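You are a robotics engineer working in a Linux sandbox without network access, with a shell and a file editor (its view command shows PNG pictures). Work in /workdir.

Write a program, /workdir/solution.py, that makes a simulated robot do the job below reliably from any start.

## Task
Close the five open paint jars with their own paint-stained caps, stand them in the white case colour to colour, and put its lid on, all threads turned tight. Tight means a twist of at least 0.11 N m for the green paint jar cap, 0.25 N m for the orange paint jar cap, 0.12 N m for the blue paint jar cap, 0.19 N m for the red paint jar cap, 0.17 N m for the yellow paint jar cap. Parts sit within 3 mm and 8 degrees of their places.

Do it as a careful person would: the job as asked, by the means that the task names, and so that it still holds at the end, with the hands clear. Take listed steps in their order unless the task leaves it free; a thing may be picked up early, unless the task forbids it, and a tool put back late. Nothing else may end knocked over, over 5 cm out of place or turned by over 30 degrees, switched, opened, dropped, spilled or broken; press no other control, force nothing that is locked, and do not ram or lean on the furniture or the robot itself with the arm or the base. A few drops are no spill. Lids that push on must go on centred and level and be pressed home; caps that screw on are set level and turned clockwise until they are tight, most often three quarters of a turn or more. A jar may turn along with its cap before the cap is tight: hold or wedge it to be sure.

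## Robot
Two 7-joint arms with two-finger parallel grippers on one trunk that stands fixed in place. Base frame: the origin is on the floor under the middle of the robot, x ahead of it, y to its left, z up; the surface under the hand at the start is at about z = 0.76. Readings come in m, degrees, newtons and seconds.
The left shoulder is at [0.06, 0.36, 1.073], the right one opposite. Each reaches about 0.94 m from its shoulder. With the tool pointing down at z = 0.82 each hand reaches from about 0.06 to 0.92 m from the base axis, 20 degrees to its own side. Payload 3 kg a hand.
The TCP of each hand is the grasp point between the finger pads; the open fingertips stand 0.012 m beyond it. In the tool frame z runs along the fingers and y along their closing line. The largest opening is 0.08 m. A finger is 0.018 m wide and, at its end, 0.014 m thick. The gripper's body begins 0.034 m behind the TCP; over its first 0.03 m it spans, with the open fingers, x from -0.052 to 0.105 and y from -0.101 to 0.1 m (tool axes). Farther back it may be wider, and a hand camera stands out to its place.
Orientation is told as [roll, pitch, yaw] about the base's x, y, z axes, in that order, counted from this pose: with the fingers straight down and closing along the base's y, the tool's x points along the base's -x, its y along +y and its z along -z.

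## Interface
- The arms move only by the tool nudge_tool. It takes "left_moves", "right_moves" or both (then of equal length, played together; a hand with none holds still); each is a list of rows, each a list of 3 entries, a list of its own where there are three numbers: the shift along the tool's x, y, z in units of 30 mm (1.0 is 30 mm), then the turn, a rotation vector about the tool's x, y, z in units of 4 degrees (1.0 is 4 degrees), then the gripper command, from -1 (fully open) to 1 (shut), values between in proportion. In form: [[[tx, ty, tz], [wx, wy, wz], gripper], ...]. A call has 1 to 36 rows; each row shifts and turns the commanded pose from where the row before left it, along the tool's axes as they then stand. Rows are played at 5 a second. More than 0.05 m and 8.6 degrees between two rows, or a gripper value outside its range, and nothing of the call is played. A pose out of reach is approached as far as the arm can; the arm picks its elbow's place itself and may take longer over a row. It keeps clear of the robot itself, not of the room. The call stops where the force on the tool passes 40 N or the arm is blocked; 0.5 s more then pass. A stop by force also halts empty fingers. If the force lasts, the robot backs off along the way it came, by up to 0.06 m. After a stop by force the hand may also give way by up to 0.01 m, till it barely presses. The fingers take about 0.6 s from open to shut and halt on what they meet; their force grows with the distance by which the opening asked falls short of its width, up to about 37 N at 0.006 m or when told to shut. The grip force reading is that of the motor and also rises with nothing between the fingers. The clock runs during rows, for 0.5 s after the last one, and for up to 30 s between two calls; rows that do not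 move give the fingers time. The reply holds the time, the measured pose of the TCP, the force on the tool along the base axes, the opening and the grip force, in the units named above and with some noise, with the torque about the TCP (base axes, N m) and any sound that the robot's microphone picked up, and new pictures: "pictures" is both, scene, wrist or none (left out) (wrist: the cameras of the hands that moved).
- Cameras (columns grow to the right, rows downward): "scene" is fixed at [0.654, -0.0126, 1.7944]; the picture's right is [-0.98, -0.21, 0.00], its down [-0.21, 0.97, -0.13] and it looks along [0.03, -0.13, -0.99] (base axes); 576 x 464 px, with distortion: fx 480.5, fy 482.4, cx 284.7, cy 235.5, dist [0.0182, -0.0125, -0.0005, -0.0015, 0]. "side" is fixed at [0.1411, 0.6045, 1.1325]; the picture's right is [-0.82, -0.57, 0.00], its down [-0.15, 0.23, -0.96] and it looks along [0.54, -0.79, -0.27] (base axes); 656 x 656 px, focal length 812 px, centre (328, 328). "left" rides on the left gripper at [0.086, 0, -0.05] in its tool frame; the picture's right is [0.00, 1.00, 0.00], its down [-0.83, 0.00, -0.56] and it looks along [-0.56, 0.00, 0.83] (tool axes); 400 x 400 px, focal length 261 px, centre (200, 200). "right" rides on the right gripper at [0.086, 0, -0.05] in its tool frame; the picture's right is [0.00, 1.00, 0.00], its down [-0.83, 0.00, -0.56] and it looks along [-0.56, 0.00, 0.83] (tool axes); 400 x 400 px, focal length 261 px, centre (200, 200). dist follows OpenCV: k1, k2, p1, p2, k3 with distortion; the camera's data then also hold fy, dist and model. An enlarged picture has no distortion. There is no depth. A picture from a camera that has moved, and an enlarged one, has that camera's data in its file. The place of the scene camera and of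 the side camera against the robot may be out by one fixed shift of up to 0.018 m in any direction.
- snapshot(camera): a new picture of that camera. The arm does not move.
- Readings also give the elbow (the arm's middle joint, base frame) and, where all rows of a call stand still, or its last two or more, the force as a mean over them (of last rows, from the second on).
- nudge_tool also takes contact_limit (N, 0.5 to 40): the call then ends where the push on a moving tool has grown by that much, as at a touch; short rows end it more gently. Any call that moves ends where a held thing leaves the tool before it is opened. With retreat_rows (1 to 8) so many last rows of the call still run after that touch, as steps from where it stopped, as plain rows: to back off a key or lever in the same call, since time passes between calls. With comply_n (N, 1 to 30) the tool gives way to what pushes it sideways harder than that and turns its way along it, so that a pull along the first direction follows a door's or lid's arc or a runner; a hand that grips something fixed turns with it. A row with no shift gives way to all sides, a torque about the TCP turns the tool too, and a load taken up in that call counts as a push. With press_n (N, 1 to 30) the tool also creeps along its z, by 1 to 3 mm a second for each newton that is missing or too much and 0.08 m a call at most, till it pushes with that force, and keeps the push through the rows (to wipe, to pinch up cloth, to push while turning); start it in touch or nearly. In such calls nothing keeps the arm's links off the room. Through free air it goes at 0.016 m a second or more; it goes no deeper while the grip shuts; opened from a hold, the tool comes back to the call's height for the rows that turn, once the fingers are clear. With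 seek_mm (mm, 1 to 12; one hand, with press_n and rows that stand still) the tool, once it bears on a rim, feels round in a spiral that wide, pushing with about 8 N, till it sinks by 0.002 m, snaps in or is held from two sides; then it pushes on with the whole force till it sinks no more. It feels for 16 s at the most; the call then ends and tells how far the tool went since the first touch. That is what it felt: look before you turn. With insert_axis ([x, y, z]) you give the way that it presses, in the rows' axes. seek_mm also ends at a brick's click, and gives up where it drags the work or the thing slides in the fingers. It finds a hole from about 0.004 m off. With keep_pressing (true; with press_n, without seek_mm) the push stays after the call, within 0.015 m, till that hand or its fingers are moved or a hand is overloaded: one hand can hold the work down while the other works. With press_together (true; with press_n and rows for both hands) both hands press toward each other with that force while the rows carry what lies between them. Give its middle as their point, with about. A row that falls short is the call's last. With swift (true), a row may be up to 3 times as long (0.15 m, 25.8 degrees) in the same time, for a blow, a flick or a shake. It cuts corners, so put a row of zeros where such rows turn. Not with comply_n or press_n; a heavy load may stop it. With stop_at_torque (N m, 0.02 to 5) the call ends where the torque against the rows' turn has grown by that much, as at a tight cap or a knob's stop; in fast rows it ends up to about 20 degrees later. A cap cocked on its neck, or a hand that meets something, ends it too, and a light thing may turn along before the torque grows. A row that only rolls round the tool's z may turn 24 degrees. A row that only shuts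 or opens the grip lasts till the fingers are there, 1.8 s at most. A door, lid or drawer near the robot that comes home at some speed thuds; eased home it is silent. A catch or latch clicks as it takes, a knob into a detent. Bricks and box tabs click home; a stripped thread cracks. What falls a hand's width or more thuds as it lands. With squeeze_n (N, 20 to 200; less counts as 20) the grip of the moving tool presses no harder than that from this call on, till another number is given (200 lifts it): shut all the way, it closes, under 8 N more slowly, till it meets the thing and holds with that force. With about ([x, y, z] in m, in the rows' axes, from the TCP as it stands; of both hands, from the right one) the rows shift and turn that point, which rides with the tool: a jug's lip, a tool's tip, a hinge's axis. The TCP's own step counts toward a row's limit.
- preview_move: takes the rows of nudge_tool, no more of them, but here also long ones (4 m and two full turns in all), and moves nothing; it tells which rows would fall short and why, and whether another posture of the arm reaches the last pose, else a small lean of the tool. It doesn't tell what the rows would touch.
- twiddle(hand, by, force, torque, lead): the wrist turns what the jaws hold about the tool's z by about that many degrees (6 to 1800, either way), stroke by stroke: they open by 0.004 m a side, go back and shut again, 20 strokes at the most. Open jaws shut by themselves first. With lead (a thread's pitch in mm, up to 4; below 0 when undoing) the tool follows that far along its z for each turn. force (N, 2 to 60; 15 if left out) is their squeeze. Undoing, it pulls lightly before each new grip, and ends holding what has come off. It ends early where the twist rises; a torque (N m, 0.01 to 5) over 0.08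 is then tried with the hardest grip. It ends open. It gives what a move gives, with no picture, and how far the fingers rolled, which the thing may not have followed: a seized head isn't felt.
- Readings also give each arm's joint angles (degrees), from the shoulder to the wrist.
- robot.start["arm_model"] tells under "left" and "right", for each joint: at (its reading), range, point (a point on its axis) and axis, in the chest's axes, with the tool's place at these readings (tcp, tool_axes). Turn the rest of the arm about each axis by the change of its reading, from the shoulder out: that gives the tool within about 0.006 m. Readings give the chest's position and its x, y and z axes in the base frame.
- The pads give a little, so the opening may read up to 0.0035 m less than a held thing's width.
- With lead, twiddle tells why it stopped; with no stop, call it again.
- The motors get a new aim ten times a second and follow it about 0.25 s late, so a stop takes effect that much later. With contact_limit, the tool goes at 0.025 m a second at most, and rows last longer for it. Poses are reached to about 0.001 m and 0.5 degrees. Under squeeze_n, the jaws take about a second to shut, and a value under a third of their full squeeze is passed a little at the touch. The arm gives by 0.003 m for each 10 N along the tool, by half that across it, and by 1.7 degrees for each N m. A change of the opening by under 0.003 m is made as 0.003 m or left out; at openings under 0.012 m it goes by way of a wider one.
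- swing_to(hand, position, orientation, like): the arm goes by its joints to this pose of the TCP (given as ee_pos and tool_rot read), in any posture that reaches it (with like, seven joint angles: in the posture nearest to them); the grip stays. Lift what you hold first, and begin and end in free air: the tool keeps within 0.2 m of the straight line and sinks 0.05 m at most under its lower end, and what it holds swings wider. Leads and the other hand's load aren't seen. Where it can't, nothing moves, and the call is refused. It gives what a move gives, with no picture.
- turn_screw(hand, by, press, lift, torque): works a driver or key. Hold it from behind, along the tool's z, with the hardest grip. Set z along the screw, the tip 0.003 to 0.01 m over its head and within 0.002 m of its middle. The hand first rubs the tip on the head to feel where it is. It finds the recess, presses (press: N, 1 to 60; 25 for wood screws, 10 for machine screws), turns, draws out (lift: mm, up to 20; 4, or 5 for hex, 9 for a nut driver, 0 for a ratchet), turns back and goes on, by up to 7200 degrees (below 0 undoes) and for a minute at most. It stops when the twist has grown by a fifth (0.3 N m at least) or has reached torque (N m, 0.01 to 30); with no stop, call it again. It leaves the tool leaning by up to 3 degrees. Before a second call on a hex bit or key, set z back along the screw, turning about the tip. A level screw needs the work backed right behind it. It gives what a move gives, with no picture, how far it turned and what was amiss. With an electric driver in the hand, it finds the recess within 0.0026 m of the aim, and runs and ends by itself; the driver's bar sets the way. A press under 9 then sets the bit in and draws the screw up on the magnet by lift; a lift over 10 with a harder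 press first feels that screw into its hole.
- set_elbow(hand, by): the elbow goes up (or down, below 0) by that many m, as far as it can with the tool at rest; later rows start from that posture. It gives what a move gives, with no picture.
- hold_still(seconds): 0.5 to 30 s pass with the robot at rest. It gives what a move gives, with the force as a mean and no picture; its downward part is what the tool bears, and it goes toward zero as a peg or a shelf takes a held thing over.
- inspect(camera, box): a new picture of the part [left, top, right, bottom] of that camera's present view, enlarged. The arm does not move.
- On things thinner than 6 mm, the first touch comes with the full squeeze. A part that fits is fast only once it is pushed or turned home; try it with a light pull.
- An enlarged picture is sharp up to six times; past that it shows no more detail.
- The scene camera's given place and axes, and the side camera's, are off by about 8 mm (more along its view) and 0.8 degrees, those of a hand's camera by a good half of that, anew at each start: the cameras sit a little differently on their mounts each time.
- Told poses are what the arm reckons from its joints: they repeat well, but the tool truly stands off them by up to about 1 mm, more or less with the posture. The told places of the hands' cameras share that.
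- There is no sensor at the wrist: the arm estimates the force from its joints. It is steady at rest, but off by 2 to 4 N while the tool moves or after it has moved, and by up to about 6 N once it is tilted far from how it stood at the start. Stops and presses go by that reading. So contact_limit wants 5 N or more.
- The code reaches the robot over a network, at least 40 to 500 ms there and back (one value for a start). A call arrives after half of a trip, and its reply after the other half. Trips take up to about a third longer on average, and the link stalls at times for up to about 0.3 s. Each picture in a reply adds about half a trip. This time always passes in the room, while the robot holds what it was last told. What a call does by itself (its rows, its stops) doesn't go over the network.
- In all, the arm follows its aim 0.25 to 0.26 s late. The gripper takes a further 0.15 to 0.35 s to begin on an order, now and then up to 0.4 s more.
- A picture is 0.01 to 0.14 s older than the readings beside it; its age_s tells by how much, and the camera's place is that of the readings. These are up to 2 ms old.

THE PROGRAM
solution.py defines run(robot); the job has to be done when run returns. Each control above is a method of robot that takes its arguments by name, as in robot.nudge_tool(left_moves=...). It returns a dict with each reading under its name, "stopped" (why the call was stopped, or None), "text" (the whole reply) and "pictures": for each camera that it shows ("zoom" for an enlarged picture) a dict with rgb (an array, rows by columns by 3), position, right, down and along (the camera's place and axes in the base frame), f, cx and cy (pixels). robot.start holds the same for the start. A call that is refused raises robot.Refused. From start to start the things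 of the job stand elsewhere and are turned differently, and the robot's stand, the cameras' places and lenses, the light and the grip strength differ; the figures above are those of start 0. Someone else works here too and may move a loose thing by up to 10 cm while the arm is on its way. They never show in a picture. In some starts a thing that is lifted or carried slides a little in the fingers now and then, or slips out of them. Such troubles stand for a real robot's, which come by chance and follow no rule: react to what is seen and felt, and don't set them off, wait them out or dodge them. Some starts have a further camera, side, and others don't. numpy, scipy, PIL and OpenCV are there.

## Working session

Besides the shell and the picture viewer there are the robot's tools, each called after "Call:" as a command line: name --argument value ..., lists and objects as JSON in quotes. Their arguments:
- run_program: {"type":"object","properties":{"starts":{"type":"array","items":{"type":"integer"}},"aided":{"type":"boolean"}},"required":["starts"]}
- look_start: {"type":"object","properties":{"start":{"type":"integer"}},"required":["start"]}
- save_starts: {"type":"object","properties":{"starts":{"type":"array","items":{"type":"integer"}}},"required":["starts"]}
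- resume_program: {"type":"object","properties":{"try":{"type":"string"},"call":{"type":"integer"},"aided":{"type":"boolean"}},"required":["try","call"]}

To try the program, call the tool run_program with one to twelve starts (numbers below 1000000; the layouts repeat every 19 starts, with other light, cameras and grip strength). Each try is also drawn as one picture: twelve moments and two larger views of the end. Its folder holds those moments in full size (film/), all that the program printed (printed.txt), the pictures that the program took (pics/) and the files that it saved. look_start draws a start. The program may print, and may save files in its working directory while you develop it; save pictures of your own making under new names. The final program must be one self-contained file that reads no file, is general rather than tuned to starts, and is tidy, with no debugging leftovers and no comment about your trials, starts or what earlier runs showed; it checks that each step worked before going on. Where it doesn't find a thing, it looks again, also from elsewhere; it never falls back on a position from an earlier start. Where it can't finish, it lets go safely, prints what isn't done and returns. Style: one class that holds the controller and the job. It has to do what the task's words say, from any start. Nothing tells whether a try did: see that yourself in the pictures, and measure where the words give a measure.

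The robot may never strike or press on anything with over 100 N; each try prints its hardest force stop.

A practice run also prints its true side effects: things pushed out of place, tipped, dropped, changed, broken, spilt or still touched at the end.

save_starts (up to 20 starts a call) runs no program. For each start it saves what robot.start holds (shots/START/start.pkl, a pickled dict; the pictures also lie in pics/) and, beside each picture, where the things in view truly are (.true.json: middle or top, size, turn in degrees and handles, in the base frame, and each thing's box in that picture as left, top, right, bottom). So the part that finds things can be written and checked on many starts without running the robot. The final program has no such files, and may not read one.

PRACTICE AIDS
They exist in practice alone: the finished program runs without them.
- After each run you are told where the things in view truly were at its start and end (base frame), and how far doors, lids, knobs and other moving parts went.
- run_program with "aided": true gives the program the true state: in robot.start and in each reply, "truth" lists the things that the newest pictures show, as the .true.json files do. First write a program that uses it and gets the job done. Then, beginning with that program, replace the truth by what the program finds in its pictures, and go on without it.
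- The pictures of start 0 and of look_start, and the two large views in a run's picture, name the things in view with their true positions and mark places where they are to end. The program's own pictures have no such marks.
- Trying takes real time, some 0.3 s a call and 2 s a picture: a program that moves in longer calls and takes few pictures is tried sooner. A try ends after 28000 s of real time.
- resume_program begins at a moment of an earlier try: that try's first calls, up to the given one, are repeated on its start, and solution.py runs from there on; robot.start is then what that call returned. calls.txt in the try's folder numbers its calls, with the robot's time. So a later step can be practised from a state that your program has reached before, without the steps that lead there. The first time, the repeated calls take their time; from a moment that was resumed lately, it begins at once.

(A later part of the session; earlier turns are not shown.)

```bash
cd /workdir; mkdir -p dev; cat > dev/summ.py <<'E'
import json,glob,pickle,numpy as np
for s in range(19):
    T={}
    for f in glob.glob(f'shots/{s}/pics/*.true.json'):
        for t in json.load(open(f))['things']: T[t['name']]=t
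    d=pickle.load(open(f'shots/{s}/start.pkl','rb'))
    print('=== ',s,d['left_ee_pos'],d['right_ee_pos'],d['left_tool_rot'],d['right_tool_rot'],list(d['pictures']), d['pictures']['scene']['position'], d['pictures']['scene']['rgb'].shape, d['pictures']['scene']['f'],d['pictures']['left']['f'], d['chest position'])
    for n in sorted(T):
        t=T[n]
        if 'paint' in n: print('  ',n.ljust(22),t['centre'],t.get('size'),t.get('yaw'),t.get('tilt'),t.get('foot_top_z'))
    print('   others:',[(n,T[n]['centre']) for n in T if 'paint' not in n])
E
python3 dev/summ.py
```

```text
===  0 [0.6478, 0.2242, 1.0127] [0.5449, -0.3247, 1.022] [0.0, 0.0, -0.1] [0.0, 0.0, 0.0] ['scene', 'right', 'left', 'side'] [ 0.654  -0.0126  1.7944] (464, 576, 3) 480.5 260.9 [-0.0, -0.0001, 1.0729]
   blue paint jar         [0.665, -0.154, 0.779] [0.03, 0.03, 0.038] -90.0 0 [0.76, 0.798]
   blue paint jar cap     [0.915, -0.314, 0.766] [0.033, 0.033, 0.012] -90.0 180 [0.76, 0.772]
   green paint jar        [0.665, 0.05, 0.779] [0.03, 0.03, 0.038] -90.0 0 [0.76, 0.798]
   green paint jar cap    [0.888, -0.333, 0.766] [0.03, 0.03, 0.012] -90.0 180 [0.76, 0.772]
   orange paint jar       [0.665, -0.222, 0.779] [0.03, 0.03, 0.038] -90.0 0 [0.76, 0.798]
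   orange paint jar cap   [0.884, -0.302, 0.766] [0.03, 0.03, 0.012] -90.0 180 [0.76, 0.772]
   paint case             [0.572, -0.085, 0.769] [0.204, 0.053, 0.018] -98.0 0 [0.76, 0.778]
   paint case lid         [0.676, 0.177, 0.782] [0.204, 0.053, 0.044] -179.0 0 [0.76, 0.804]
   red paint jar          [0.665, -0.086, 0.779] [0.03, 0.03, 0.038] -90.0 0 [0.76, 0.798]
   red paint jar cap      [0.858, -0.352, 0.766] [0.03, 0.03, 0.012] -90.0 180 [0.76, 0.772]
   yellow paint jar       [0.665, -0.018, 0.779] [0.03, 0.03, 0.038] -90.0 0 [0.76, 0.798]
   yellow paint jar cap   [0.858, -0.285, 0.766] [0.03, 0.03, 0.012] -90.0 180 [0.76, 0.773]
   others: [('sponge', [0.61, 0.29, 0.776]), ('wooden plaque', [0.73, 0.295, 0.766]), ('glue gun trigger', [0.701, -0.382, 0.78]), ('glue gun', [0.717, -0.366, 0.782])]
===  1 [0.6325, 0.2531, 1.0743] [0.6035, -0.289, 1.0469] [0.0, 0.1, 0.0] [0.0, 0.0, 0.0] ['scene', 'right', 'left', 'side'] [0.4828 0.085  1.7895] (464, 576, 3) 508.6 260.9 [-0.0001, -0.0001, 1.073]
   blue paint jar         [0.567, -0.097, 0.779] [0.03, 0.03, 0.038] -89.0 0 [0.76, 0.798]
   blue paint jar cap     [0.819, -0.252, 0.766] [0.033, 0.033, 0.012] -89.0 180 [0.76, 0.772]
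   green paint jar        [0.565, 0.1, 0.779] [0.03, 0.03, 0.038] -90.0 0 [0.76, 0.798]
   green paint jar cap    [0.788, -0.283, 0.766] [0.03, 0.03, 0.012] -90.0 180 [0.76, 0.772]
   orange paint jar       [0.565, -0.172, 0.779] [0.03, 0.03, 0.038] -90.0 0 [0.76, 0.798]
   orange paint jar cap   [0.784, -0.252, 0.766] [0.03, 0.03, 0.012] -90.0 180 [0.76, 0.772]
   paint case             [0.456, -0.066, 0.769] [0.204, 0.053, 0.018] -90.0 0 [0.76, 0.778]
   paint case lid         [0.469, 0.17, 0.782] [0.204, 0.053, 0.044] -93.0 0 [0.76, 0.804]
   red paint jar          [0.565, -0.036, 0.779] [0.03, 0.03, 0.038] -90.0 0 [0.76, 0.798]
   red paint jar cap      [0.758, -0.302, 0.766] [0.03, 0.03, 0.012] -90.0 180 [0.76, 0.772]
   yellow paint jar       [0.565, 0.032, 0.779] [0.03, 0.03, 0.038] -90.0 0 [0.76, 0.798]
   yellow paint jar cap   [0.758, -0.235, 0.766] [0.03, 0.03, 0.012] -90.0 180 [0.76, 0.773]
   others: [('glue gun trigger', [0.601, -0.332, 0.78]), ('glue gun stand', [0.68, -0.335, 0.79]), ('glue gun', [0.617, -0.316, 0.782]), ('clay saucer', [0.701, -0.355, 0.767])]
===  2 [0.6337, 0.1571, 1.0416] [0.5116, -0.3174, 1.0185] [0.0, 0.1, 0.1] [0.0, 0.0, 0.0] ['scene', 'right', 'left', 'side'] [ 0.3472 -0.2463  1.7451] (464, 576, 3) 506.4 260.9 [-0.0001, 0.0001, 1.0732]
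   blue paint jar         [0.573, -0.091, 0.779] [0.03, 0.03, 0.038] -91.0 0 [0.76, 0.798]
   blue paint jar cap     [0.82, -0.255, 0.766] [0.033, 0.033, 0.012] -91.0 180 [0.76, 0.772]
   green paint jar        [0.565, 0.1, 0.779] [0.03, 0.03, 0.038] -90.0 0 [0.76, 0.798]
   green paint jar cap    [0.788, -0.283, 0.766] [0.03, 0.03, 0.012] -90.0 180 [0.76, 0.772]
   orange paint jar       [0.565, -0.172, 0.779] [0.03, 0.03, 0.038] -90.0 0 [0.76, 0.798]
   orange paint jar cap   [0.784, -0.252, 0.766] [0.03, 0.03, 0.012] -90.0 180 [0.76, 0.772]
   paint case             [0.464, -0.064, 0.769] [0.204, 0.053, 0.018] -83.0 0 [0.76, 0.778]
   paint case lid         [0.486, 0.161, 0.782] [0.204, 0.053, 0.044] -103.0 0 [0.76, 0.804]
   red paint jar          [0.565, -0.036, 0.779] [0.03, 0.03, 0.038] -90.0 0 [0.76, 0.798]
   red paint jar cap      [0.758, -0.302, 0.766] [0.03, 0.03, 0.012] -90.0 180 [0.76, 0.772]
   yellow paint jar       [0.565, 0.032, 0.779] [0.03, 0.03, 0.038] -90.0 0 [0.76, 0.798]
   yellow paint jar cap   [0.758, -0.235, 0.766] [0.03, 0.03, 0.012] -90.0 180 [0.76, 0.773]
   others: [('glue gun trigger', [0.601, -0.332, 0.78]), ('glue gun', [0.616, -0.316, 0.782]), ('glue gun stand', [0.68, -0.335, 0.79]), ('clay saucer', [0.701, -0.356, 0.767])]
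===  3 [0.5868, 0.2092, 1.075] [0.5801, -0.224, 1.0584] [0.1, 0.1, 0.0] [0.0, 0.0, 0.0] ['scene', 'right', 'left', 'side'] [0.2064 0.1172 1.7307] (464, 576, 3) 433.4 260.9 [0.0001, 0.0, 1.073]
   blue paint jar         [0.567, -0.074, 0.779] [0.03, 0.03, 0.038] -84.0 0 [0.76, 0.798]
   blue paint jar cap     [0.833, -0.206, 0.766] [0.033, 0.033, 0.012] -84.0 180 [0.76, 0.772]
   green paint jar        [0.565, 0.15, 0.779] [0.03, 0.03, 0.038] -90.0 0 [0.76, 0.798]
   green paint jar cap    [0.788, -0.233, 0.766] [0.03, 0.03, 0.012] -90.0 180 [0.76, 0.772]
   orange paint jar       [0.565, -0.122, 0.779] [0.03, 0.03, 0.038] -90.0 0 [0.76, 0.798]
   orange paint jar cap   [0.784, -0.202, 0.766] [0.03, 0.03, 0.012] -90.0 180 [0.76, 0.772]
   paint case             [0.47, -0.033, 0.769] [0.204, 0.053, 0.018] -83.0 0 [0.76, 0.778]
   paint case lid         [0.46, 0.206, 0.782] [0.204, 0.053, 0.044] -61.0 0 [0.76, 0.804]
   red paint jar          [0.565, 0.014, 0.779] [0.03, 0.03, 0.038] -90.0 0 [0.76, 0.798]
   red paint jar cap      [0.758, -0.252, 0.766] [0.03, 0.03, 0.012] -90.0 180 [0.76, 0.772]
   yellow paint jar       [0.565, 0.082, 0.779] [0.03, 0.03, 0.038] -90.0 0 [0.76, 0.798]
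   yellow paint jar cap   [0.758, -0.185, 0.766] [0.03, 0.03, 0.012] -90.0 180 [0.76, 0.773]
   others: [('glue gun trigger', [0.601, -0.282, 0.78]), ('glue gun', [0.616, -0.266, 0.782]), ('glue gun stand', [0.68, -0.285, 0.79]), ('clay saucer', [0.701, -0.306, 0.767])]
===  4 [0.5229, 0.1125, 1.0008] [0.4764, -0.3226, 1.0943] [-0.1, 0.0, 0.1] [0.0, -0.1, 0.0] ['scene', 'right', 'left', 'side'] [0.7619 0.0028 1.7855] (464, 576, 3) 621.8 260.9 [-0.0, -0.0001, 1.073]
   blue paint jar         [0.665, -0.154, 0.779] [0.03, 0.03, 0.038] -90.0 0 [0.76, 0.798]
   blue paint jar cap     [0.915, -0.314, 0.766] [0.033, 0.033, 0.012] -90.0 180 [0.76, 0.772]
   green paint jar        [0.665, 0.05, 0.779] [0.03, 0.03, 0.038] -90.0 0 [0.76, 0.798]
   green paint jar cap    [0.888, -0.333, 0.766] [0.03, 0.03, 0.012] -90.0 180 [0.76, 0.772]
   orange paint jar       [0.665, -0.222, 0.779] [0.03, 0.03, 0.038] -90.0 0 [0.76, 0.798]
   orange paint jar cap   [0.884, -0.302, 0.766] [0.03, 0.03, 0.012] -90.0 180 [0.76, 0.772]
   paint case             [0.553, -0.157, 0.769] [0.204, 0.053, 0.018] 85.0 0 [0.76, 0.778]
   paint case lid         [0.57, 0.113, 0.782] [0.204, 0.053, 0.044] -112.0 0 [0.76, 0.804]
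   red paint jar          [0.665, -0.086, 0.779] [0.03, 0.03, 0.038] -90.0 0 [0.76, 0.798]
   red paint jar cap      [0.858, -0.352, 0.766] [0.03, 0.03, 0.012] -90.0 180 [0.76, 0.772]
   yellow paint jar       [0.665, -0.018, 0.779] [0.03, 0.03, 0.038] -90.0 0 [0.76, 0.798]
   yellow paint jar cap   [0.858, -0.285, 0.766] [0.03, 0.03, 0.012] -90.0 180 [0.76, 0.773]
   others: [('sponge', [0.61, 0.29, 0.776]), ('wooden plaque', [0.73, 0.295, 0.766]), ('glue gun trigger', [0.701, -0.382, 0.78]), ('glue gun', [0.717, -0.366, 0.782])]
===  5 [0.6583, 0.1715, 1.02] [0.5596, -0.3394, 1.0085] [0.0, 0.0, 0.0] [-0.1, 0.0, -0.1] ['scene', 'right', 'left', 'side'] [ 0.348  -0.1601  1.7182] (464, 576, 3) 513.9 260.9 [0.0001, 0.0001, 1.0731]
   blue paint jar         [0.626, -0.116, 0.779] [0.03, 0.03, 0.038] -86.0 0 [0.76, 0.798]
   blue paint jar cap     [0.887, -0.257, 0.766] [0.033, 0.033, 0.012] -86.0 180 [0.76, 0.772]
   green paint jar        [0.615, 0.1, 0.779] [0.03, 0.03, 0.038] -90.0 0 [0.76, 0.798]
   green paint jar cap    [0.838, -0.283, 0.766] [0.03, 0.03, 0.012] -90.0 180 [0.76, 0.772]
   orange paint jar       [0.615, -0.172, 0.779] [0.03, 0.03, 0.038] -90.0 0 [0.76, 0.798]
   orange paint jar cap   [0.834, -0.252, 0.766] [0.03, 0.03, 0.012] -90.0 180 [0.76, 0.772]
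   paint case             [0.552, -0.063, 0.769] [0.204, 0.053, 0.018] -87.0 0 [0.76, 0.778]
   paint case lid         [0.575, 0.168, 0.782] [0.204, 0.053, 0.044] 178.0 0 [0.76, 0.804]
   red paint jar          [0.615, -0.036, 0.779] [0.03, 0.03, 0.038] -90.0 0 [0.76, 0.798]
   red paint jar cap      [0.808, -0.302, 0.766] [0.03, 0.03, 0.012] -90.0 180 [0.76, 0.772]
   yellow paint jar       [0.615, 0.032, 0.779] [0.03, 0.03, 0.038] -90.0 0 [0.76, 0.798]
   yellow paint jar cap   [0.808, -0.235, 0.766] [0.03, 0.03, 0.012] -90.0 180 [0.76, 0.773]
   others: [('glue gun', [0.666, -0.316, 0.782]), ('glue gun trigger', [0.651, -0.332, 0.78]), ('glue gun stand', [0.73, -0.335, 0.79]), ('rear axle', [0.608, -0.527, 0.772])]
===  6 [0.4788, 0.0752, 1.0078] [0.5075, -0.3751, 1.0404] [0.0, 0.0, 0.0] [0.0, 0.0, 0.0] ['scene', 'right', 'left', 'side'] [ 0.6651 -0.1174  1.7929] (464, 576, 3) 605.0 260.9 [0.0001, 0.0001, 1.0729]
   blue paint jar         [0.615, -0.204, 0.779] [0.03, 0.03, 0.038] -90.0 0 [0.76, 0.798]
   blue paint jar cap     [0.865, -0.364, 0.766] [0.033, 0.033, 0.012] -90.0 180 [0.76, 0.772]
   green paint jar        [0.615, 0.0, 0.779] [0.03, 0.03, 0.038] -90.0 0 [0.76, 0.798]
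   green paint jar cap    [0.838, -0.383, 0.766] [0.03, 0.03, 0.012] -90.0 180 [0.76, 0.772]
   orange paint jar       [0.615, -0.272, 0.779] [0.03, 0.03, 0.038] -90.0 0 [0.76, 0.798]
   orange paint jar cap   [0.834, -0.352, 0.766] [0.03, 0.03, 0.012] -90.0 180 [0.76, 0.772]
   paint case             [0.503, -0.165, 0.769] [0.204, 0.053, 0.018] -70.0 0 [0.76, 0.778]
   paint case lid         [0.551, 0.06, 0.782] [0.204, 0.053, 0.044] -87.0 0 [0.76, 0.804]
   red paint jar          [0.615, -0.136, 0.779] [0.03, 0.03, 0.038] -90.0 0 [0.76, 0.798]
   red paint jar cap      [0.808, -0.402, 0.766] [0.03, 0.03, 0.012] -90.0 180 [0.76, 0.772]
   yellow paint jar       [0.615, -0.068, 0.779] [0.03, 0.03, 0.038] -90.0 0 [0.76, 0.798]
   yellow paint jar cap   [0.808, -0.335, 0.766] [0.03, 0.03, 0.012] -90.0 180 [0.76, 0.773]
   others: [('sponge', [0.56, 0.24, 0.776]), ('glue gun trigger', [0.651, -0.432, 0.78]), ('glue gun', [0.667, -0.416, 0.782]), ('glue gun stand', [0.73, -0.435, 0.79])]
===  7 [0.6677, 0.1193, 1.0198] [0.4533, -0.3466, 1.007] [0.0, 0.0, 0.0] [0.0, 0.0, 0.0] ['scene', 'right', 'left', 'side'] [ 0.7492 -0.3017  1.7343] (464, 576, 3) 398.5 260.9 [-0.0, -0.0002, 1.0728]
   blue paint jar         [0.565, -0.154, 0.779] [0.03, 0.03, 0.038] -90.0 0 [0.76, 0.798]
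   blue paint jar cap     [0.815, -0.314, 0.766] [0.033, 0.033, 0.012] -90.0 180 [0.76, 0.772]
   green paint jar        [0.565, 0.05, 0.779] [0.03, 0.03, 0.038] -90.0 0 [0.76, 0.798]
   green paint jar cap    [0.788, -0.333, 0.766] [0.03, 0.03, 0.012] -90.0 180 [0.76, 0.772]
   orange paint jar       [0.565, -0.222, 0.779] [0.03, 0.03, 0.038] -90.0 0 [0.76, 0.798]
   orange paint jar cap   [0.784, -0.302, 0.766] [0.03, 0.03, 0.012] -90.0 180 [0.76, 0.772]
   paint case             [0.465, -0.12, 0.769] [0.204, 0.053, 0.018] -76.0 0 [0.76, 0.778]
   paint case lid         [0.473, 0.115, 0.782] [0.204, 0.053, 0.044] -92.0 0 [0.76, 0.804]
   red paint jar          [0.565, -0.086, 0.779] [0.03, 0.03, 0.038] -90.0 0 [0.76, 0.798]
   red paint jar cap      [0.758, -0.352, 0.766] [0.03, 0.03, 0.012] -90.0 180 [0.76, 0.772]
   yellow paint jar       [0.565, -0.018, 0.779] [0.03, 0.03, 0.038] -90.0 0 [0.76, 0.798]
   yellow paint jar cap   [0.758, -0.285, 0.766] [0.03, 0.03, 0.012] -90.0 180 [0.76, 0.773]
   others: [('glue gun trigger', [0.601, -0.382, 0.78]), ('glue gun', [0.617, -0.366, 0.782]), ('mixing cup', [0.76, 0.24, 0.776]), ('wooden plaque', [0.63, 0.295, 0.766])]
===  8 [0.6299, 0.2782, 1.0551] [0.5701, -0.2401, 1.0449] [0.1, 0.0, -0.1] [-0.2, -0.1, 0.2] ['scene', 'right', 'left', 'side'] [0.5541 0.0425 1.8029] (464, 576, 3) 497.3 260.9 [-0.0001, -0.0001, 1.0731]
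   blue paint jar         [0.566, -0.121, 0.779] [0.03, 0.03, 0.038] -84.0 0 [0.76, 0.798]
   blue paint jar cap     [0.83, -0.256, 0.766] [0.033, 0.033, 0.012] -84.0 180 [0.76, 0.772]
   green paint jar        [0.565, 0.1, 0.779] [0.03, 0.03, 0.038] -90.0 0 [0.76, 0.798]
   green paint jar cap    [0.788, -0.283, 0.766] [0.03, 0.03, 0.012] -90.0 180 [0.76, 0.772]
   orange paint jar       [0.565, -0.172, 0.779] [0.03, 0.03, 0.038] -90.0 0 [0.76, 0.798]
   orange paint jar cap   [0.784, -0.252, 0.766] [0.03, 0.03, 0.012] -90.0 180 [0.76, 0.772]
   paint case             [0.482, -0.094, 0.769] [0.204, 0.053, 0.018] 77.0 0 [0.76, 0.778]
   paint case lid         [0.457, 0.16, 0.782] [0.204, 0.053, 0.044] -77.0 0 [0.76, 0.804]
   red paint jar          [0.565, -0.036, 0.779] [0.03, 0.03, 0.038] -90.0 0 [0.76, 0.798]
   red paint jar cap      [0.758, -0.302, 0.766] [0.03, 0.03, 0.012] -90.0 180 [0.76, 0.772]
   yellow paint jar       [0.565, 0.032, 0.779] [0.03, 0.03, 0.038] -90.0 0 [0.76, 0.798]
   yellow paint jar cap   [0.758, -0.235, 0.766] [0.03, 0.03, 0.012] -90.0 180 [0.76, 0.773]
   others: [('glue gun trigger', [0.601, -0.332, 0.78]), ('glue gun', [0.616, -0.316, 0.782]), ('glue gun stand', [0.68, -0.335, 0.79]), ('wooden plaque', [0.63, 0.345, 0.766])]
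===  9 [0.5532, 0.1136, 1.0701] [0.5503, -0.3894, 1.0329] [0.0, -0.1, 0.0] [0.0, 0.0, 0.0] ['scene', 'right', 'left', 'side'] [ 0.7948 -0.3558  1.7391] (464, 576, 3) 397.3 260.9 [-0.0002, -0.0001, 1.0731]
   blue paint jar         [0.666, -0.207, 0.779] [0.03, 0.03, 0.038] -87.0 0 [0.76, 0.798]
   blue paint jar cap     [0.924, -0.353, 0.766] [0.033, 0.033, 0.012] -87.0 180 [0.76, 0.772]
   green paint jar        [0.665, 0.0, 0.779] [0.03, 0.03, 0.038] -90.0 0 [0.76, 0.798]
   green paint jar cap    [0.888, -0.383, 0.766] [0.03, 0.03, 0.012] -90.0 180 [0.76, 0.772]
   orange paint jar       [0.665, -0.272, 0.779] [0.03, 0.03, 0.038] -90.0 0 [0.76, 0.798]
   orange paint jar cap   [0.884, -0.352, 0.766] [0.03, 0.03, 0.012] -90.0 180 [0.76, 0.772]
   paint case             [0.573, -0.211, 0.769] [0.204, 0.053, 0.018] -111.0 0 [0.76, 0.778]
   paint case lid         [0.554, 0.012, 0.782] [0.204, 0.053, 0.044] -90.0 0 [0.76, 0.804]
   red paint jar          [0.665, -0.136, 0.779] [0.03, 0.03, 0.038] -90.0 0 [0.76, 0.798]
   red paint jar cap      [0.858, -0.402, 0.766] [0.03, 0.03, 0.012] -90.0 180 [0.76, 0.772]
   yellow paint jar       [0.665, -0.068, 0.779] [0.03, 0.03, 0.038] -90.0 0 [0.76, 0.798]
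   yellow paint jar cap   [0.858, -0.335, 0.766] [0.03, 0.03, 0.012] -90.0 180 [0.76, 0.773]
   others: [('glue gun trigger', [0.701, -0.432, 0.78]), ('glue gun', [0.716, -0.416, 0.782]), ('sponge', [0.61, 0.24, 0.776]), ('glue gun stand', [0.78, -0.435, 0.79])]
===  10 [0.6168, 0.1398, 1.0072] [0.5682, -0.319, 1.0059] [0.1, -0.2, -0.1] [0.0, -0.1, 0.0] ['scene', 'right', 'left', 'side'] [ 0.598  -0.2097  1.7712] (464, 576, 3) 412.4 260.9 [0.0001, 0.0002, 1.073]
   blue paint jar         [0.565, -0.104, 0.779] [0.03, 0.03, 0.038] -90.0 0 [0.76, 0.798]
   blue paint jar cap     [0.815, -0.264, 0.766] [0.033, 0.033, 0.012] -90.0 180 [0.76, 0.772]
   green paint jar        [0.565, 0.1, 0.779] [0.03, 0.03, 0.038] -90.0 0 [0.76, 0.798]
   green paint jar cap    [0.788, -0.283, 0.766] [0.03, 0.03, 0.012] -90.0 180 [0.76, 0.772]
   orange paint jar       [0.565, -0.172, 0.779] [0.03, 0.03, 0.038] -90.0 0 [0.76, 0.798]
   orange paint jar cap   [0.784, -0.252, 0.766] [0.03, 0.03, 0.012] -90.0 180 [0.76, 0.772]
   paint case             [0.471, -0.098, 0.769] [0.204, 0.053, 0.018] -101.0 0 [0.76, 0.778]
   paint case lid         [0.491, 0.162, 0.782] [0.204, 0.053, 0.044] -80.0 0 [0.76, 0.804]
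   red paint jar          [0.565, -0.036, 0.779] [0.03, 0.03, 0.038] -90.0 0 [0.76, 0.798]
   red paint jar cap      [0.758, -0.302, 0.766] [0.03, 0.03, 0.012] -90.0 180 [0.76, 0.772]
   yellow paint jar       [0.565, 0.032, 0.779] [0.03, 0.03, 0.038] -90.0 0 [0.76, 0.798]
   yellow paint jar cap   [0.758, -0.235, 0.766] [0.03, 0.03, 0.012] -90.0 180 [0.76, 0.773]
   others: [('glue gun trigger', [0.601, -0.332, 0.78]), ('glue gun', [0.616, -0.316, 0.782]), ('glue gun stand', [0.68, -0.335, 0.79]), ('clay saucer', [0.701, -0.356, 0.767])]
===  11 [0.5555, 0.1664, 1.0388] [0.4972, -0.3317, 1.0639] [0.0, -0.1, 0.1] [0.0, 0.0, 0.1] ['scene', 'right', 'left', 'side'] [ 0.7725 -0.2778  1.7357] (464, 576, 3) 403.9 260.9 [-0.0, -0.0001, 1.073]
   blue paint jar         [0.565, -0.154, 0.779] [0.03, 0.03, 0.038] -90.0 0 [0.76, 0.798]
   blue paint jar cap     [0.815, -0.314, 0.766] [0.033, 0.033, 0.012] -90.0 180 [0.76, 0.772]
   green paint jar        [0.565, 0.05, 0.779] [0.03, 0.03, 0.038] -90.0 0 [0.76, 0.798]
   green paint jar cap    [0.788, -0.333, 0.766] [0.03, 0.03, 0.012] -90.0 180 [0.76, 0.772]
   orange paint jar       [0.565, -0.222, 0.779] [0.03, 0.03, 0.038] -90.0 0 [0.76, 0.798]
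   orange paint jar cap   [0.784, -0.302, 0.766] [0.03, 0.03, 0.012] -90.0 180 [0.76, 0.772]
   paint case             [0.457, -0.131, 0.769] [0.204, 0.053, 0.018] -85.0 0 [0.76, 0.778]
   paint case lid         [0.47, 0.112, 0.782] [0.204, 0.053, 0.044] -104.0 0 [0.76, 0.804]
   red paint jar          [0.565, -0.086, 0.779] [0.03, 0.03, 0.038] -90.0 0 [0.76, 0.798]
   red paint jar cap      [0.758, -0.352, 0.766] [0.03, 0.03, 0.012] -90.0 180 [0.76, 0.772]
   yellow paint jar       [0.565, -0.018, 0.779] [0.03, 0.03, 0.038] -90.0 0 [0.76, 0.798]
   yellow paint jar cap   [0.758, -0.285, 0.766] [0.03, 0.03, 0.012] -90.0 180 [0.76, 0.773]
   others: [('sponge', [0.51, 0.29, 0.776]), ('glue gun trigger', [0.601, -0.382, 0.78]), ('glue gun', [0.617, -0.366, 0.782]), ('wooden plaque', [0.63, 0.295, 0.766])]
===  12 [0.6267, 0.2185, 1.0214] [0.4948, -0.245, 1.0472] [0.0, 0.0, 0.0] [0.0, 0.0, -0.1] ['scene', 'right', 'left', 'side'] [ 0.7333 -0.2571  1.7379] (464, 576, 3) 398.1 260.9 [-0.0001, -0.0001, 1.0731]
   blue paint jar         [0.565, -0.104, 0.779] [0.03, 0.03, 0.038] -90.0 0 [0.76, 0.798]
   blue paint jar cap     [0.815, -0.264, 0.766] [0.033, 0.033, 0.012] -90.0 180 [0.76, 0.772]
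   green paint jar        [0.565, 0.1, 0.779] [0.03, 0.03, 0.038] -90.0 0 [0.76, 0.798]
   green paint jar cap    [0.788, -0.283, 0.766] [0.03, 0.03, 0.012] -90.0 180 [0.76, 0.772]
   orange paint jar       [0.565, -0.172, 0.779] [0.03, 0.03, 0.038] -90.0 0 [0.76, 0.798]
   orange paint jar cap   [0.784, -0.252, 0.766] [0.03, 0.03, 0.012] -90.0 180 [0.76, 0.772]
   paint case             [0.453, -0.094, 0.769] [0.204, 0.053, 0.018] -107.0 0 [0.76, 0.778]
   paint case lid         [0.451, 0.139, 0.782] [0.204, 0.053, 0.044] -75.0 0 [0.76, 0.804]
   red paint jar          [0.565, -0.036, 0.779] [0.03, 0.03, 0.038] -90.0 0 [0.76, 0.798]
   red paint jar cap      [0.758, -0.302, 0.766] [0.03, 0.03, 0.012] -90.0 180 [0.76, 0.772]
   yellow paint jar       [0.565, 0.032, 0.779] [0.03, 0.03, 0.038] -90.0 0 [0.76, 0.798]
   yellow paint jar cap   [0.758, -0.235, 0.766] [0.03, 0.03, 0.012] -90.0 180 [0.76, 0.773]
   others: [('wooden plaque', [0.63, 0.345, 0.766]), ('mixing cup', [0.76, 0.29, 0.776]), ('sponge', [0.51, 0.34, 0.776]), ('glue gun trigger', [0.601, -0.332, 0.78])]
===  13 [0.5288, 0.2151, 1.0064] [0.5978, -0.2304, 1.1078] [0.0, 0.0, 0.0] [0.0, 0.0, 0.0] ['scene', 'right', 'left', 'side'] [0.1972 0.0089 1.734 ] (464, 576, 3) 509.9 260.9 [-0.0001, 0.0, 1.0731]
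   blue paint jar         [0.578, -0.047, 0.779] [0.03, 0.03, 0.038] -89.0 0 [0.76, 0.798]
   blue paint jar cap     [0.83, -0.203, 0.766] [0.033, 0.033, 0.012] -89.0 180 [0.76, 0.772]
   green paint jar        [0.565, 0.15, 0.779] [0.03, 0.03, 0.038] -90.0 0 [0.76, 0.798]
   green paint jar cap    [0.788, -0.233, 0.766] [0.03, 0.03, 0.012] -90.0 180 [0.76, 0.772]
   orange paint jar       [0.565, -0.122, 0.779] [0.03, 0.03, 0.038] -90.0 0 [0.76, 0.798]
   orange paint jar cap   [0.784, -0.202, 0.766] [0.03, 0.03, 0.012] -90.0 180 [0.76, 0.772]
   paint case             [0.459, -0.055, 0.769] [0.204, 0.053, 0.018] -99.0 0 [0.76, 0.778]
   paint case lid         [0.461, 0.217, 0.782] [0.204, 0.053, 0.044] -85.0 0 [0.76, 0.804]
   red paint jar          [0.565, 0.014, 0.779] [0.03, 0.03, 0.038] -90.0 0 [0.76, 0.798]
   red paint jar cap      [0.758, -0.252, 0.766] [0.03, 0.03, 0.012] -90.0 180 [0.76, 0.772]
   yellow paint jar       [0.565, 0.082, 0.779] [0.03, 0.03, 0.038] -90.0 0 [0.76, 0.798]
   yellow paint jar cap   [0.758, -0.185, 0.766] [0.03, 0.03, 0.012] -90.0 180 [0.76, 0.773]
   others: [('sponge', [0.51, 0.39, 0.776]), ('wooden plaque', [0.63, 0.395, 0.766]), ('glue gun trigger', [0.601, -0.282, 0.78]), ('glue gun stand', [0.68, -0.285, 0.79])]
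===  14 [0.5605, 0.182, 1.0078] [0.3355, -0.6764, 1.0004] [0.0, 0.0, 0.0] [0.0, 0.0, 0.0] ['scene', 'right', 'left', 'side'] [ 0.4885 -0.4887  1.8402] (464, 576, 3) 621.8 260.9 [0.0001, 0.0, 1.0729]
   blue paint jar         [0.638, -0.147, 0.779] [0.03, 0.03, 0.038] -89.0 0 [0.76, 0.798]
   blue paint jar cap     [0.89, -0.304, 0.766] [0.033, 0.033, 0.012] -89.0 180 [0.76, 0.772]
   green paint jar        [0.615, 0.05, 0.779] [0.03, 0.03, 0.038] -90.0 0 [0.76, 0.798]
   green paint jar cap    [0.838, -0.333, 0.766] [0.03, 0.03, 0.012] -90.0 180 [0.76, 0.772]
   orange paint jar       [0.615, -0.222, 0.779] [0.03, 0.03, 0.038] -90.0 0 [0.76, 0.798]
   orange paint jar cap   [0.834, -0.302, 0.766] [0.03, 0.03, 0.012] -90.0 180 [0.76, 0.772]
   paint case             [0.529, -0.092, 0.769] [0.204, 0.053, 0.018] -94.0 0 [0.76, 0.778]
   paint case lid         [0.599, 0.165, 0.782] [0.204, 0.053, 0.044] 176.0 0 [0.76, 0.804]
   red paint jar          [0.615, -0.086, 0.779] [0.03, 0.03, 0.038] -90.0 0 [0.76, 0.798]
   red paint jar cap      [0.808, -0.352, 0.766] [0.03, 0.03, 0.012] -90.0 180 [0.76, 0.772]
   yellow paint jar       [0.615, -0.018, 0.779] [0.03, 0.03, 0.038] -90.0 0 [0.76, 0.798]
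   yellow paint jar cap   [0.808, -0.285, 0.766] [0.03, 0.03, 0.012] -90.0 180 [0.76, 0.773]
   others: [('sponge', [0.56, 0.29, 0.776]), ('wooden plaque', [0.68, 0.295, 0.766]), ('mixing cup', [0.81, 0.24, 0.776]), ('toy truck', [0.615, -0.612, 0.785])]
===  15 [0.63, 0.2771, 1.0069] [0.4825, -0.278, 1.0424] [0.0, 0.0, 0.0] [0.0, 0.0, 0.0] ['scene', 'right', 'left', 'side'] [0.7767 0.014  1.762 ] (464, 576, 3) 539.4 260.9 [-0.0, -0.0, 1.0731]
   blue paint jar         [0.565, -0.104, 0.779] [0.03, 0.03, 0.038] -90.0 0 [0.76, 0.798]
   blue paint jar cap     [0.815, -0.264, 0.766] [0.033, 0.033, 0.012] -90.0 180 [0.76, 0.772]
   green paint jar        [0.565, 0.1, 0.779] [0.03, 0.03, 0.038] -90.0 0 [0.76, 0.798]
   green paint jar cap    [0.788, -0.283, 0.766] [0.03, 0.03, 0.012] -90.0 180 [0.76, 0.772]
   orange paint jar       [0.565, -0.172, 0.779] [0.03, 0.03, 0.038] -90.0 0 [0.76, 0.798]
   orange paint jar cap   [0.784, -0.252, 0.766] [0.03, 0.03, 0.012] -90.0 180 [0.76, 0.772]
   paint case             [0.462, -0.072, 0.769] [0.204, 0.053, 0.018] -118.0 0 [0.76, 0.778]
   paint case lid         [0.56, 0.195, 0.782] [0.204, 0.053, 0.044] -179.0 0 [0.76, 0.804]
   red paint jar          [0.565, -0.036, 0.779] [0.03, 0.03, 0.038] -90.0 0 [0.76, 0.798]
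   red paint jar cap      [0.758, -0.302, 0.766] [0.03, 0.03, 0.012] -90.0 180 [0.76, 0.772]
   yellow paint jar       [0.565, 0.032, 0.779] [0.03, 0.03, 0.038] -90.0 0 [0.76, 0.798]
   yellow paint jar cap   [0.758, -0.235, 0.766] [0.03, 0.03, 0.012] -90.0 180 [0.76, 0.773]
   others: [('wooden plaque', [0.63, 0.345, 0.766]), ('mixing cup', [0.755, 0.365, 0.776]), ('sponge', [0.51, 0.34, 0.776])]
===  16 [0.5029, 0.197, 1.0303] [0.5138, -0.1688, 1.0167] [0.0, 0.0, -0.1] [0.0, 0.0, 0.0] ['scene', 'right', 'left', 'side'] [0.8755 0.0638 1.7316] (464, 576, 3) 529.1 260.9 [-0.0, 0.0, 1.0728]
   blue paint jar         [0.615, -0.054, 0.779] [0.03, 0.03, 0.038] -90.0 0 [0.76, 0.798]
   blue paint jar cap     [0.865, -0.214, 0.766] [0.033, 0.033, 0.012] -90.0 180 [0.76, 0.772]
   green paint jar        [0.615, 0.15, 0.779] [0.03, 0.03, 0.038] -90.0 0 [0.76, 0.798]
   green paint jar cap    [0.838, -0.233, 0.766] [0.03, 0.03, 0.012] -90.0 180 [0.76, 0.772]
   orange paint jar       [0.615, -0.122, 0.779] [0.03, 0.03, 0.038] -90.0 0 [0.76, 0.798]
   orange paint jar cap   [0.834, -0.202, 0.766] [0.03, 0.03, 0.012] -90.0 180 [0.76, 0.772]
   paint case             [0.508, -0.031, 0.769] [0.204, 0.053, 0.018] -105.0 0 [0.76, 0.778]
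   paint case lid         [0.622, 0.256, 0.782] [0.204, 0.053, 0.044] -180.0 0 [0.76, 0.804]
   red paint jar          [0.615, 0.014, 0.779] [0.03, 0.03, 0.038] -90.0 0 [0.76, 0.798]
   red paint jar cap      [0.808, -0.252, 0.766] [0.03, 0.03, 0.012] -90.0 180 [0.76, 0.772]
   yellow paint jar       [0.615, 0.082, 0.779] [0.03, 0.03, 0.038] -90.0 0 [0.76, 0.798]
   yellow paint jar cap   [0.808, -0.185, 0.766] [0.03, 0.03, 0.012] -90.0 180 [0.76, 0.773]
   others: [('glue gun trigger', [0.651, -0.282, 0.78]), ('glue gun', [0.667, -0.266, 0.782]), ('sponge', [0.56, 0.39, 0.776]), ('glue gun stand', [0.73, -0.285, 0.79])]
===  17 [0.608, 0.141, 1.0077] [0.477, -0.3408, 1.1025] [0.0, 0.0, 0.0] [0.0, -0.1, -0.1] ['scene', 'right', 'left', 'side'] [ 0.6306 -0.1838  1.7851] (464, 576, 3) 364.0 260.9 [0.0, 0.0, 1.0732]
   blue paint jar         [0.615, -0.154, 0.779] [0.03, 0.03, 0.038] -90.0 0 [0.76, 0.798]
   blue paint jar cap     [0.865, -0.314, 0.766] [0.033, 0.033, 0.012] -90.0 180 [0.76, 0.772]
   green paint jar        [0.615, 0.05, 0.779] [0.03, 0.03, 0.038] -90.0 0 [0.76, 0.798]
   green paint jar cap    [0.838, -0.333, 0.766] [0.03, 0.03, 0.012] -90.0 180 [0.76, 0.772]
   orange paint jar       [0.615, -0.222, 0.779] [0.03, 0.03, 0.038] -90.0 0 [0.76, 0.798]
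   orange paint jar cap   [0.834, -0.302, 0.766] [0.03, 0.03, 0.012] -90.0 180 [0.76, 0.772]
   paint case             [0.519, -0.122, 0.769] [0.204, 0.053, 0.018] -107.0 0 [0.76, 0.778]
   paint case lid         [0.525, 0.161, 0.782] [0.204, 0.053, 0.044] -176.0 0 [0.76, 0.804]
   red paint jar          [0.615, -0.086, 0.779] [0.03, 0.03, 0.038] -90.0 0 [0.76, 0.798]
   red paint jar cap      [0.808, -0.352, 0.766] [0.03, 0.03, 0.012] -90.0 180 [0.76, 0.772]
   yellow paint jar       [0.615, -0.018, 0.779] [0.03, 0.03, 0.038] -90.0 0 [0.76, 0.798]
   yellow paint jar cap   [0.808, -0.285, 0.766] [0.03, 0.03, 0.012] -90.0 180 [0.76, 0.773]
   others: [('sponge', [0.56, 0.29, 0.776]), ('wooden plaque', [0.68, 0.295, 0.766]), ('mixing cup', [0.805, 0.315, 0.776])]
===  18 [0.6548, 0.1173, 1.0785] [0.5346, -0.371, 1.0806] [0.0, 0.0, 0.0] [0.0, 0.0, 0.0] ['scene', 'right', 'left', 'side'] [ 0.4165 -0.1733  1.7647] (464, 576, 3) 500.5 260.9 [-0.0001, -0.0001, 1.0731]
   blue paint jar         [0.669, -0.162, 0.779] [0.03, 0.03, 0.038] -86.0 0 [0.76, 0.798]
   blue paint jar cap     [0.931, -0.302, 0.766] [0.033, 0.033, 0.012] -86.0 180 [0.76, 0.772]
   green paint jar        [0.665, 0.05, 0.779] [0.03, 0.03, 0.038] -90.0 0 [0.76, 0.798]
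   green paint jar cap    [0.888, -0.333, 0.766] [0.03, 0.03, 0.012] -90.0 180 [0.76, 0.772]
   orange paint jar       [0.665, -0.222, 0.779] [0.03, 0.03, 0.038] -90.0 0 [0.76, 0.798]
   orange paint jar cap   [0.884, -0.302, 0.766] [0.03, 0.03, 0.012] -90.0 180 [0.76, 0.772]
   paint case             [0.561, -0.114, 0.769] [0.204, 0.053, 0.018] -86.0 0 [0.76, 0.778]
   paint case lid         [0.563, 0.117, 0.782] [0.204, 0.053, 0.044] 72.0 0 [0.76, 0.804]
   red paint jar          [0.665, -0.086, 0.779] [0.03, 0.03, 0.038] -90.0 0 [0.76, 0.798]
   red paint jar cap      [0.858, -0.352, 0.766] [0.03, 0.03, 0.012] -90.0 180 [0.76, 0.772]
   yellow paint jar       [0.665, -0.018, 0.779] [0.03, 0.03, 0.038] -90.0 0 [0.76, 0.798]
   yellow paint jar cap   [0.858, -0.285, 0.766] [0.03, 0.03, 0.012] -90.0 180 [0.76, 0.773]
   others: [('glue gun', [0.717, -0.366, 0.782]), ('glue gun trigger', [0.701, -0.382, 0.78]), ('sponge', [0.61, 0.29, 0.776]), ('wooden plaque', [0.73, 0.295, 0.766])]
```

```bash
cd /workdir; cat > dev/mont.py <<'E'
import cv2,numpy as np
for cam in ['scene']:
    for k,ss in enumerate([range(0,6),range(6,12),range(12,19)]):
        ims=[cv2.imread(f'shots/{s}/pics/000_{cam}.png') for s in ss]
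        for s,im in zip(ss,ims): cv2.putText(im,str(s),(5,25),0,1,(0,255,255),2)
        while len(ims)%3: ims.append(np.zeros_like(ims[0]))
        rows=[np.hstack(ims[i:i+3]) for i in range(0,len(ims),3)]
        cv2.imwrite(f'dev/m_{cam}_{k}.png',np.vstack(rows))
im=cv2.imread('shots/0/pics/000_side.png')
cv2.imwrite('dev/z1.png',cv2.resize(im[280:580,0:480],None,fx=3,fy=3,interpolation=cv2.INTER_CUBIC))
E
python3 dev/mont.py
```

```text
(no output)
```

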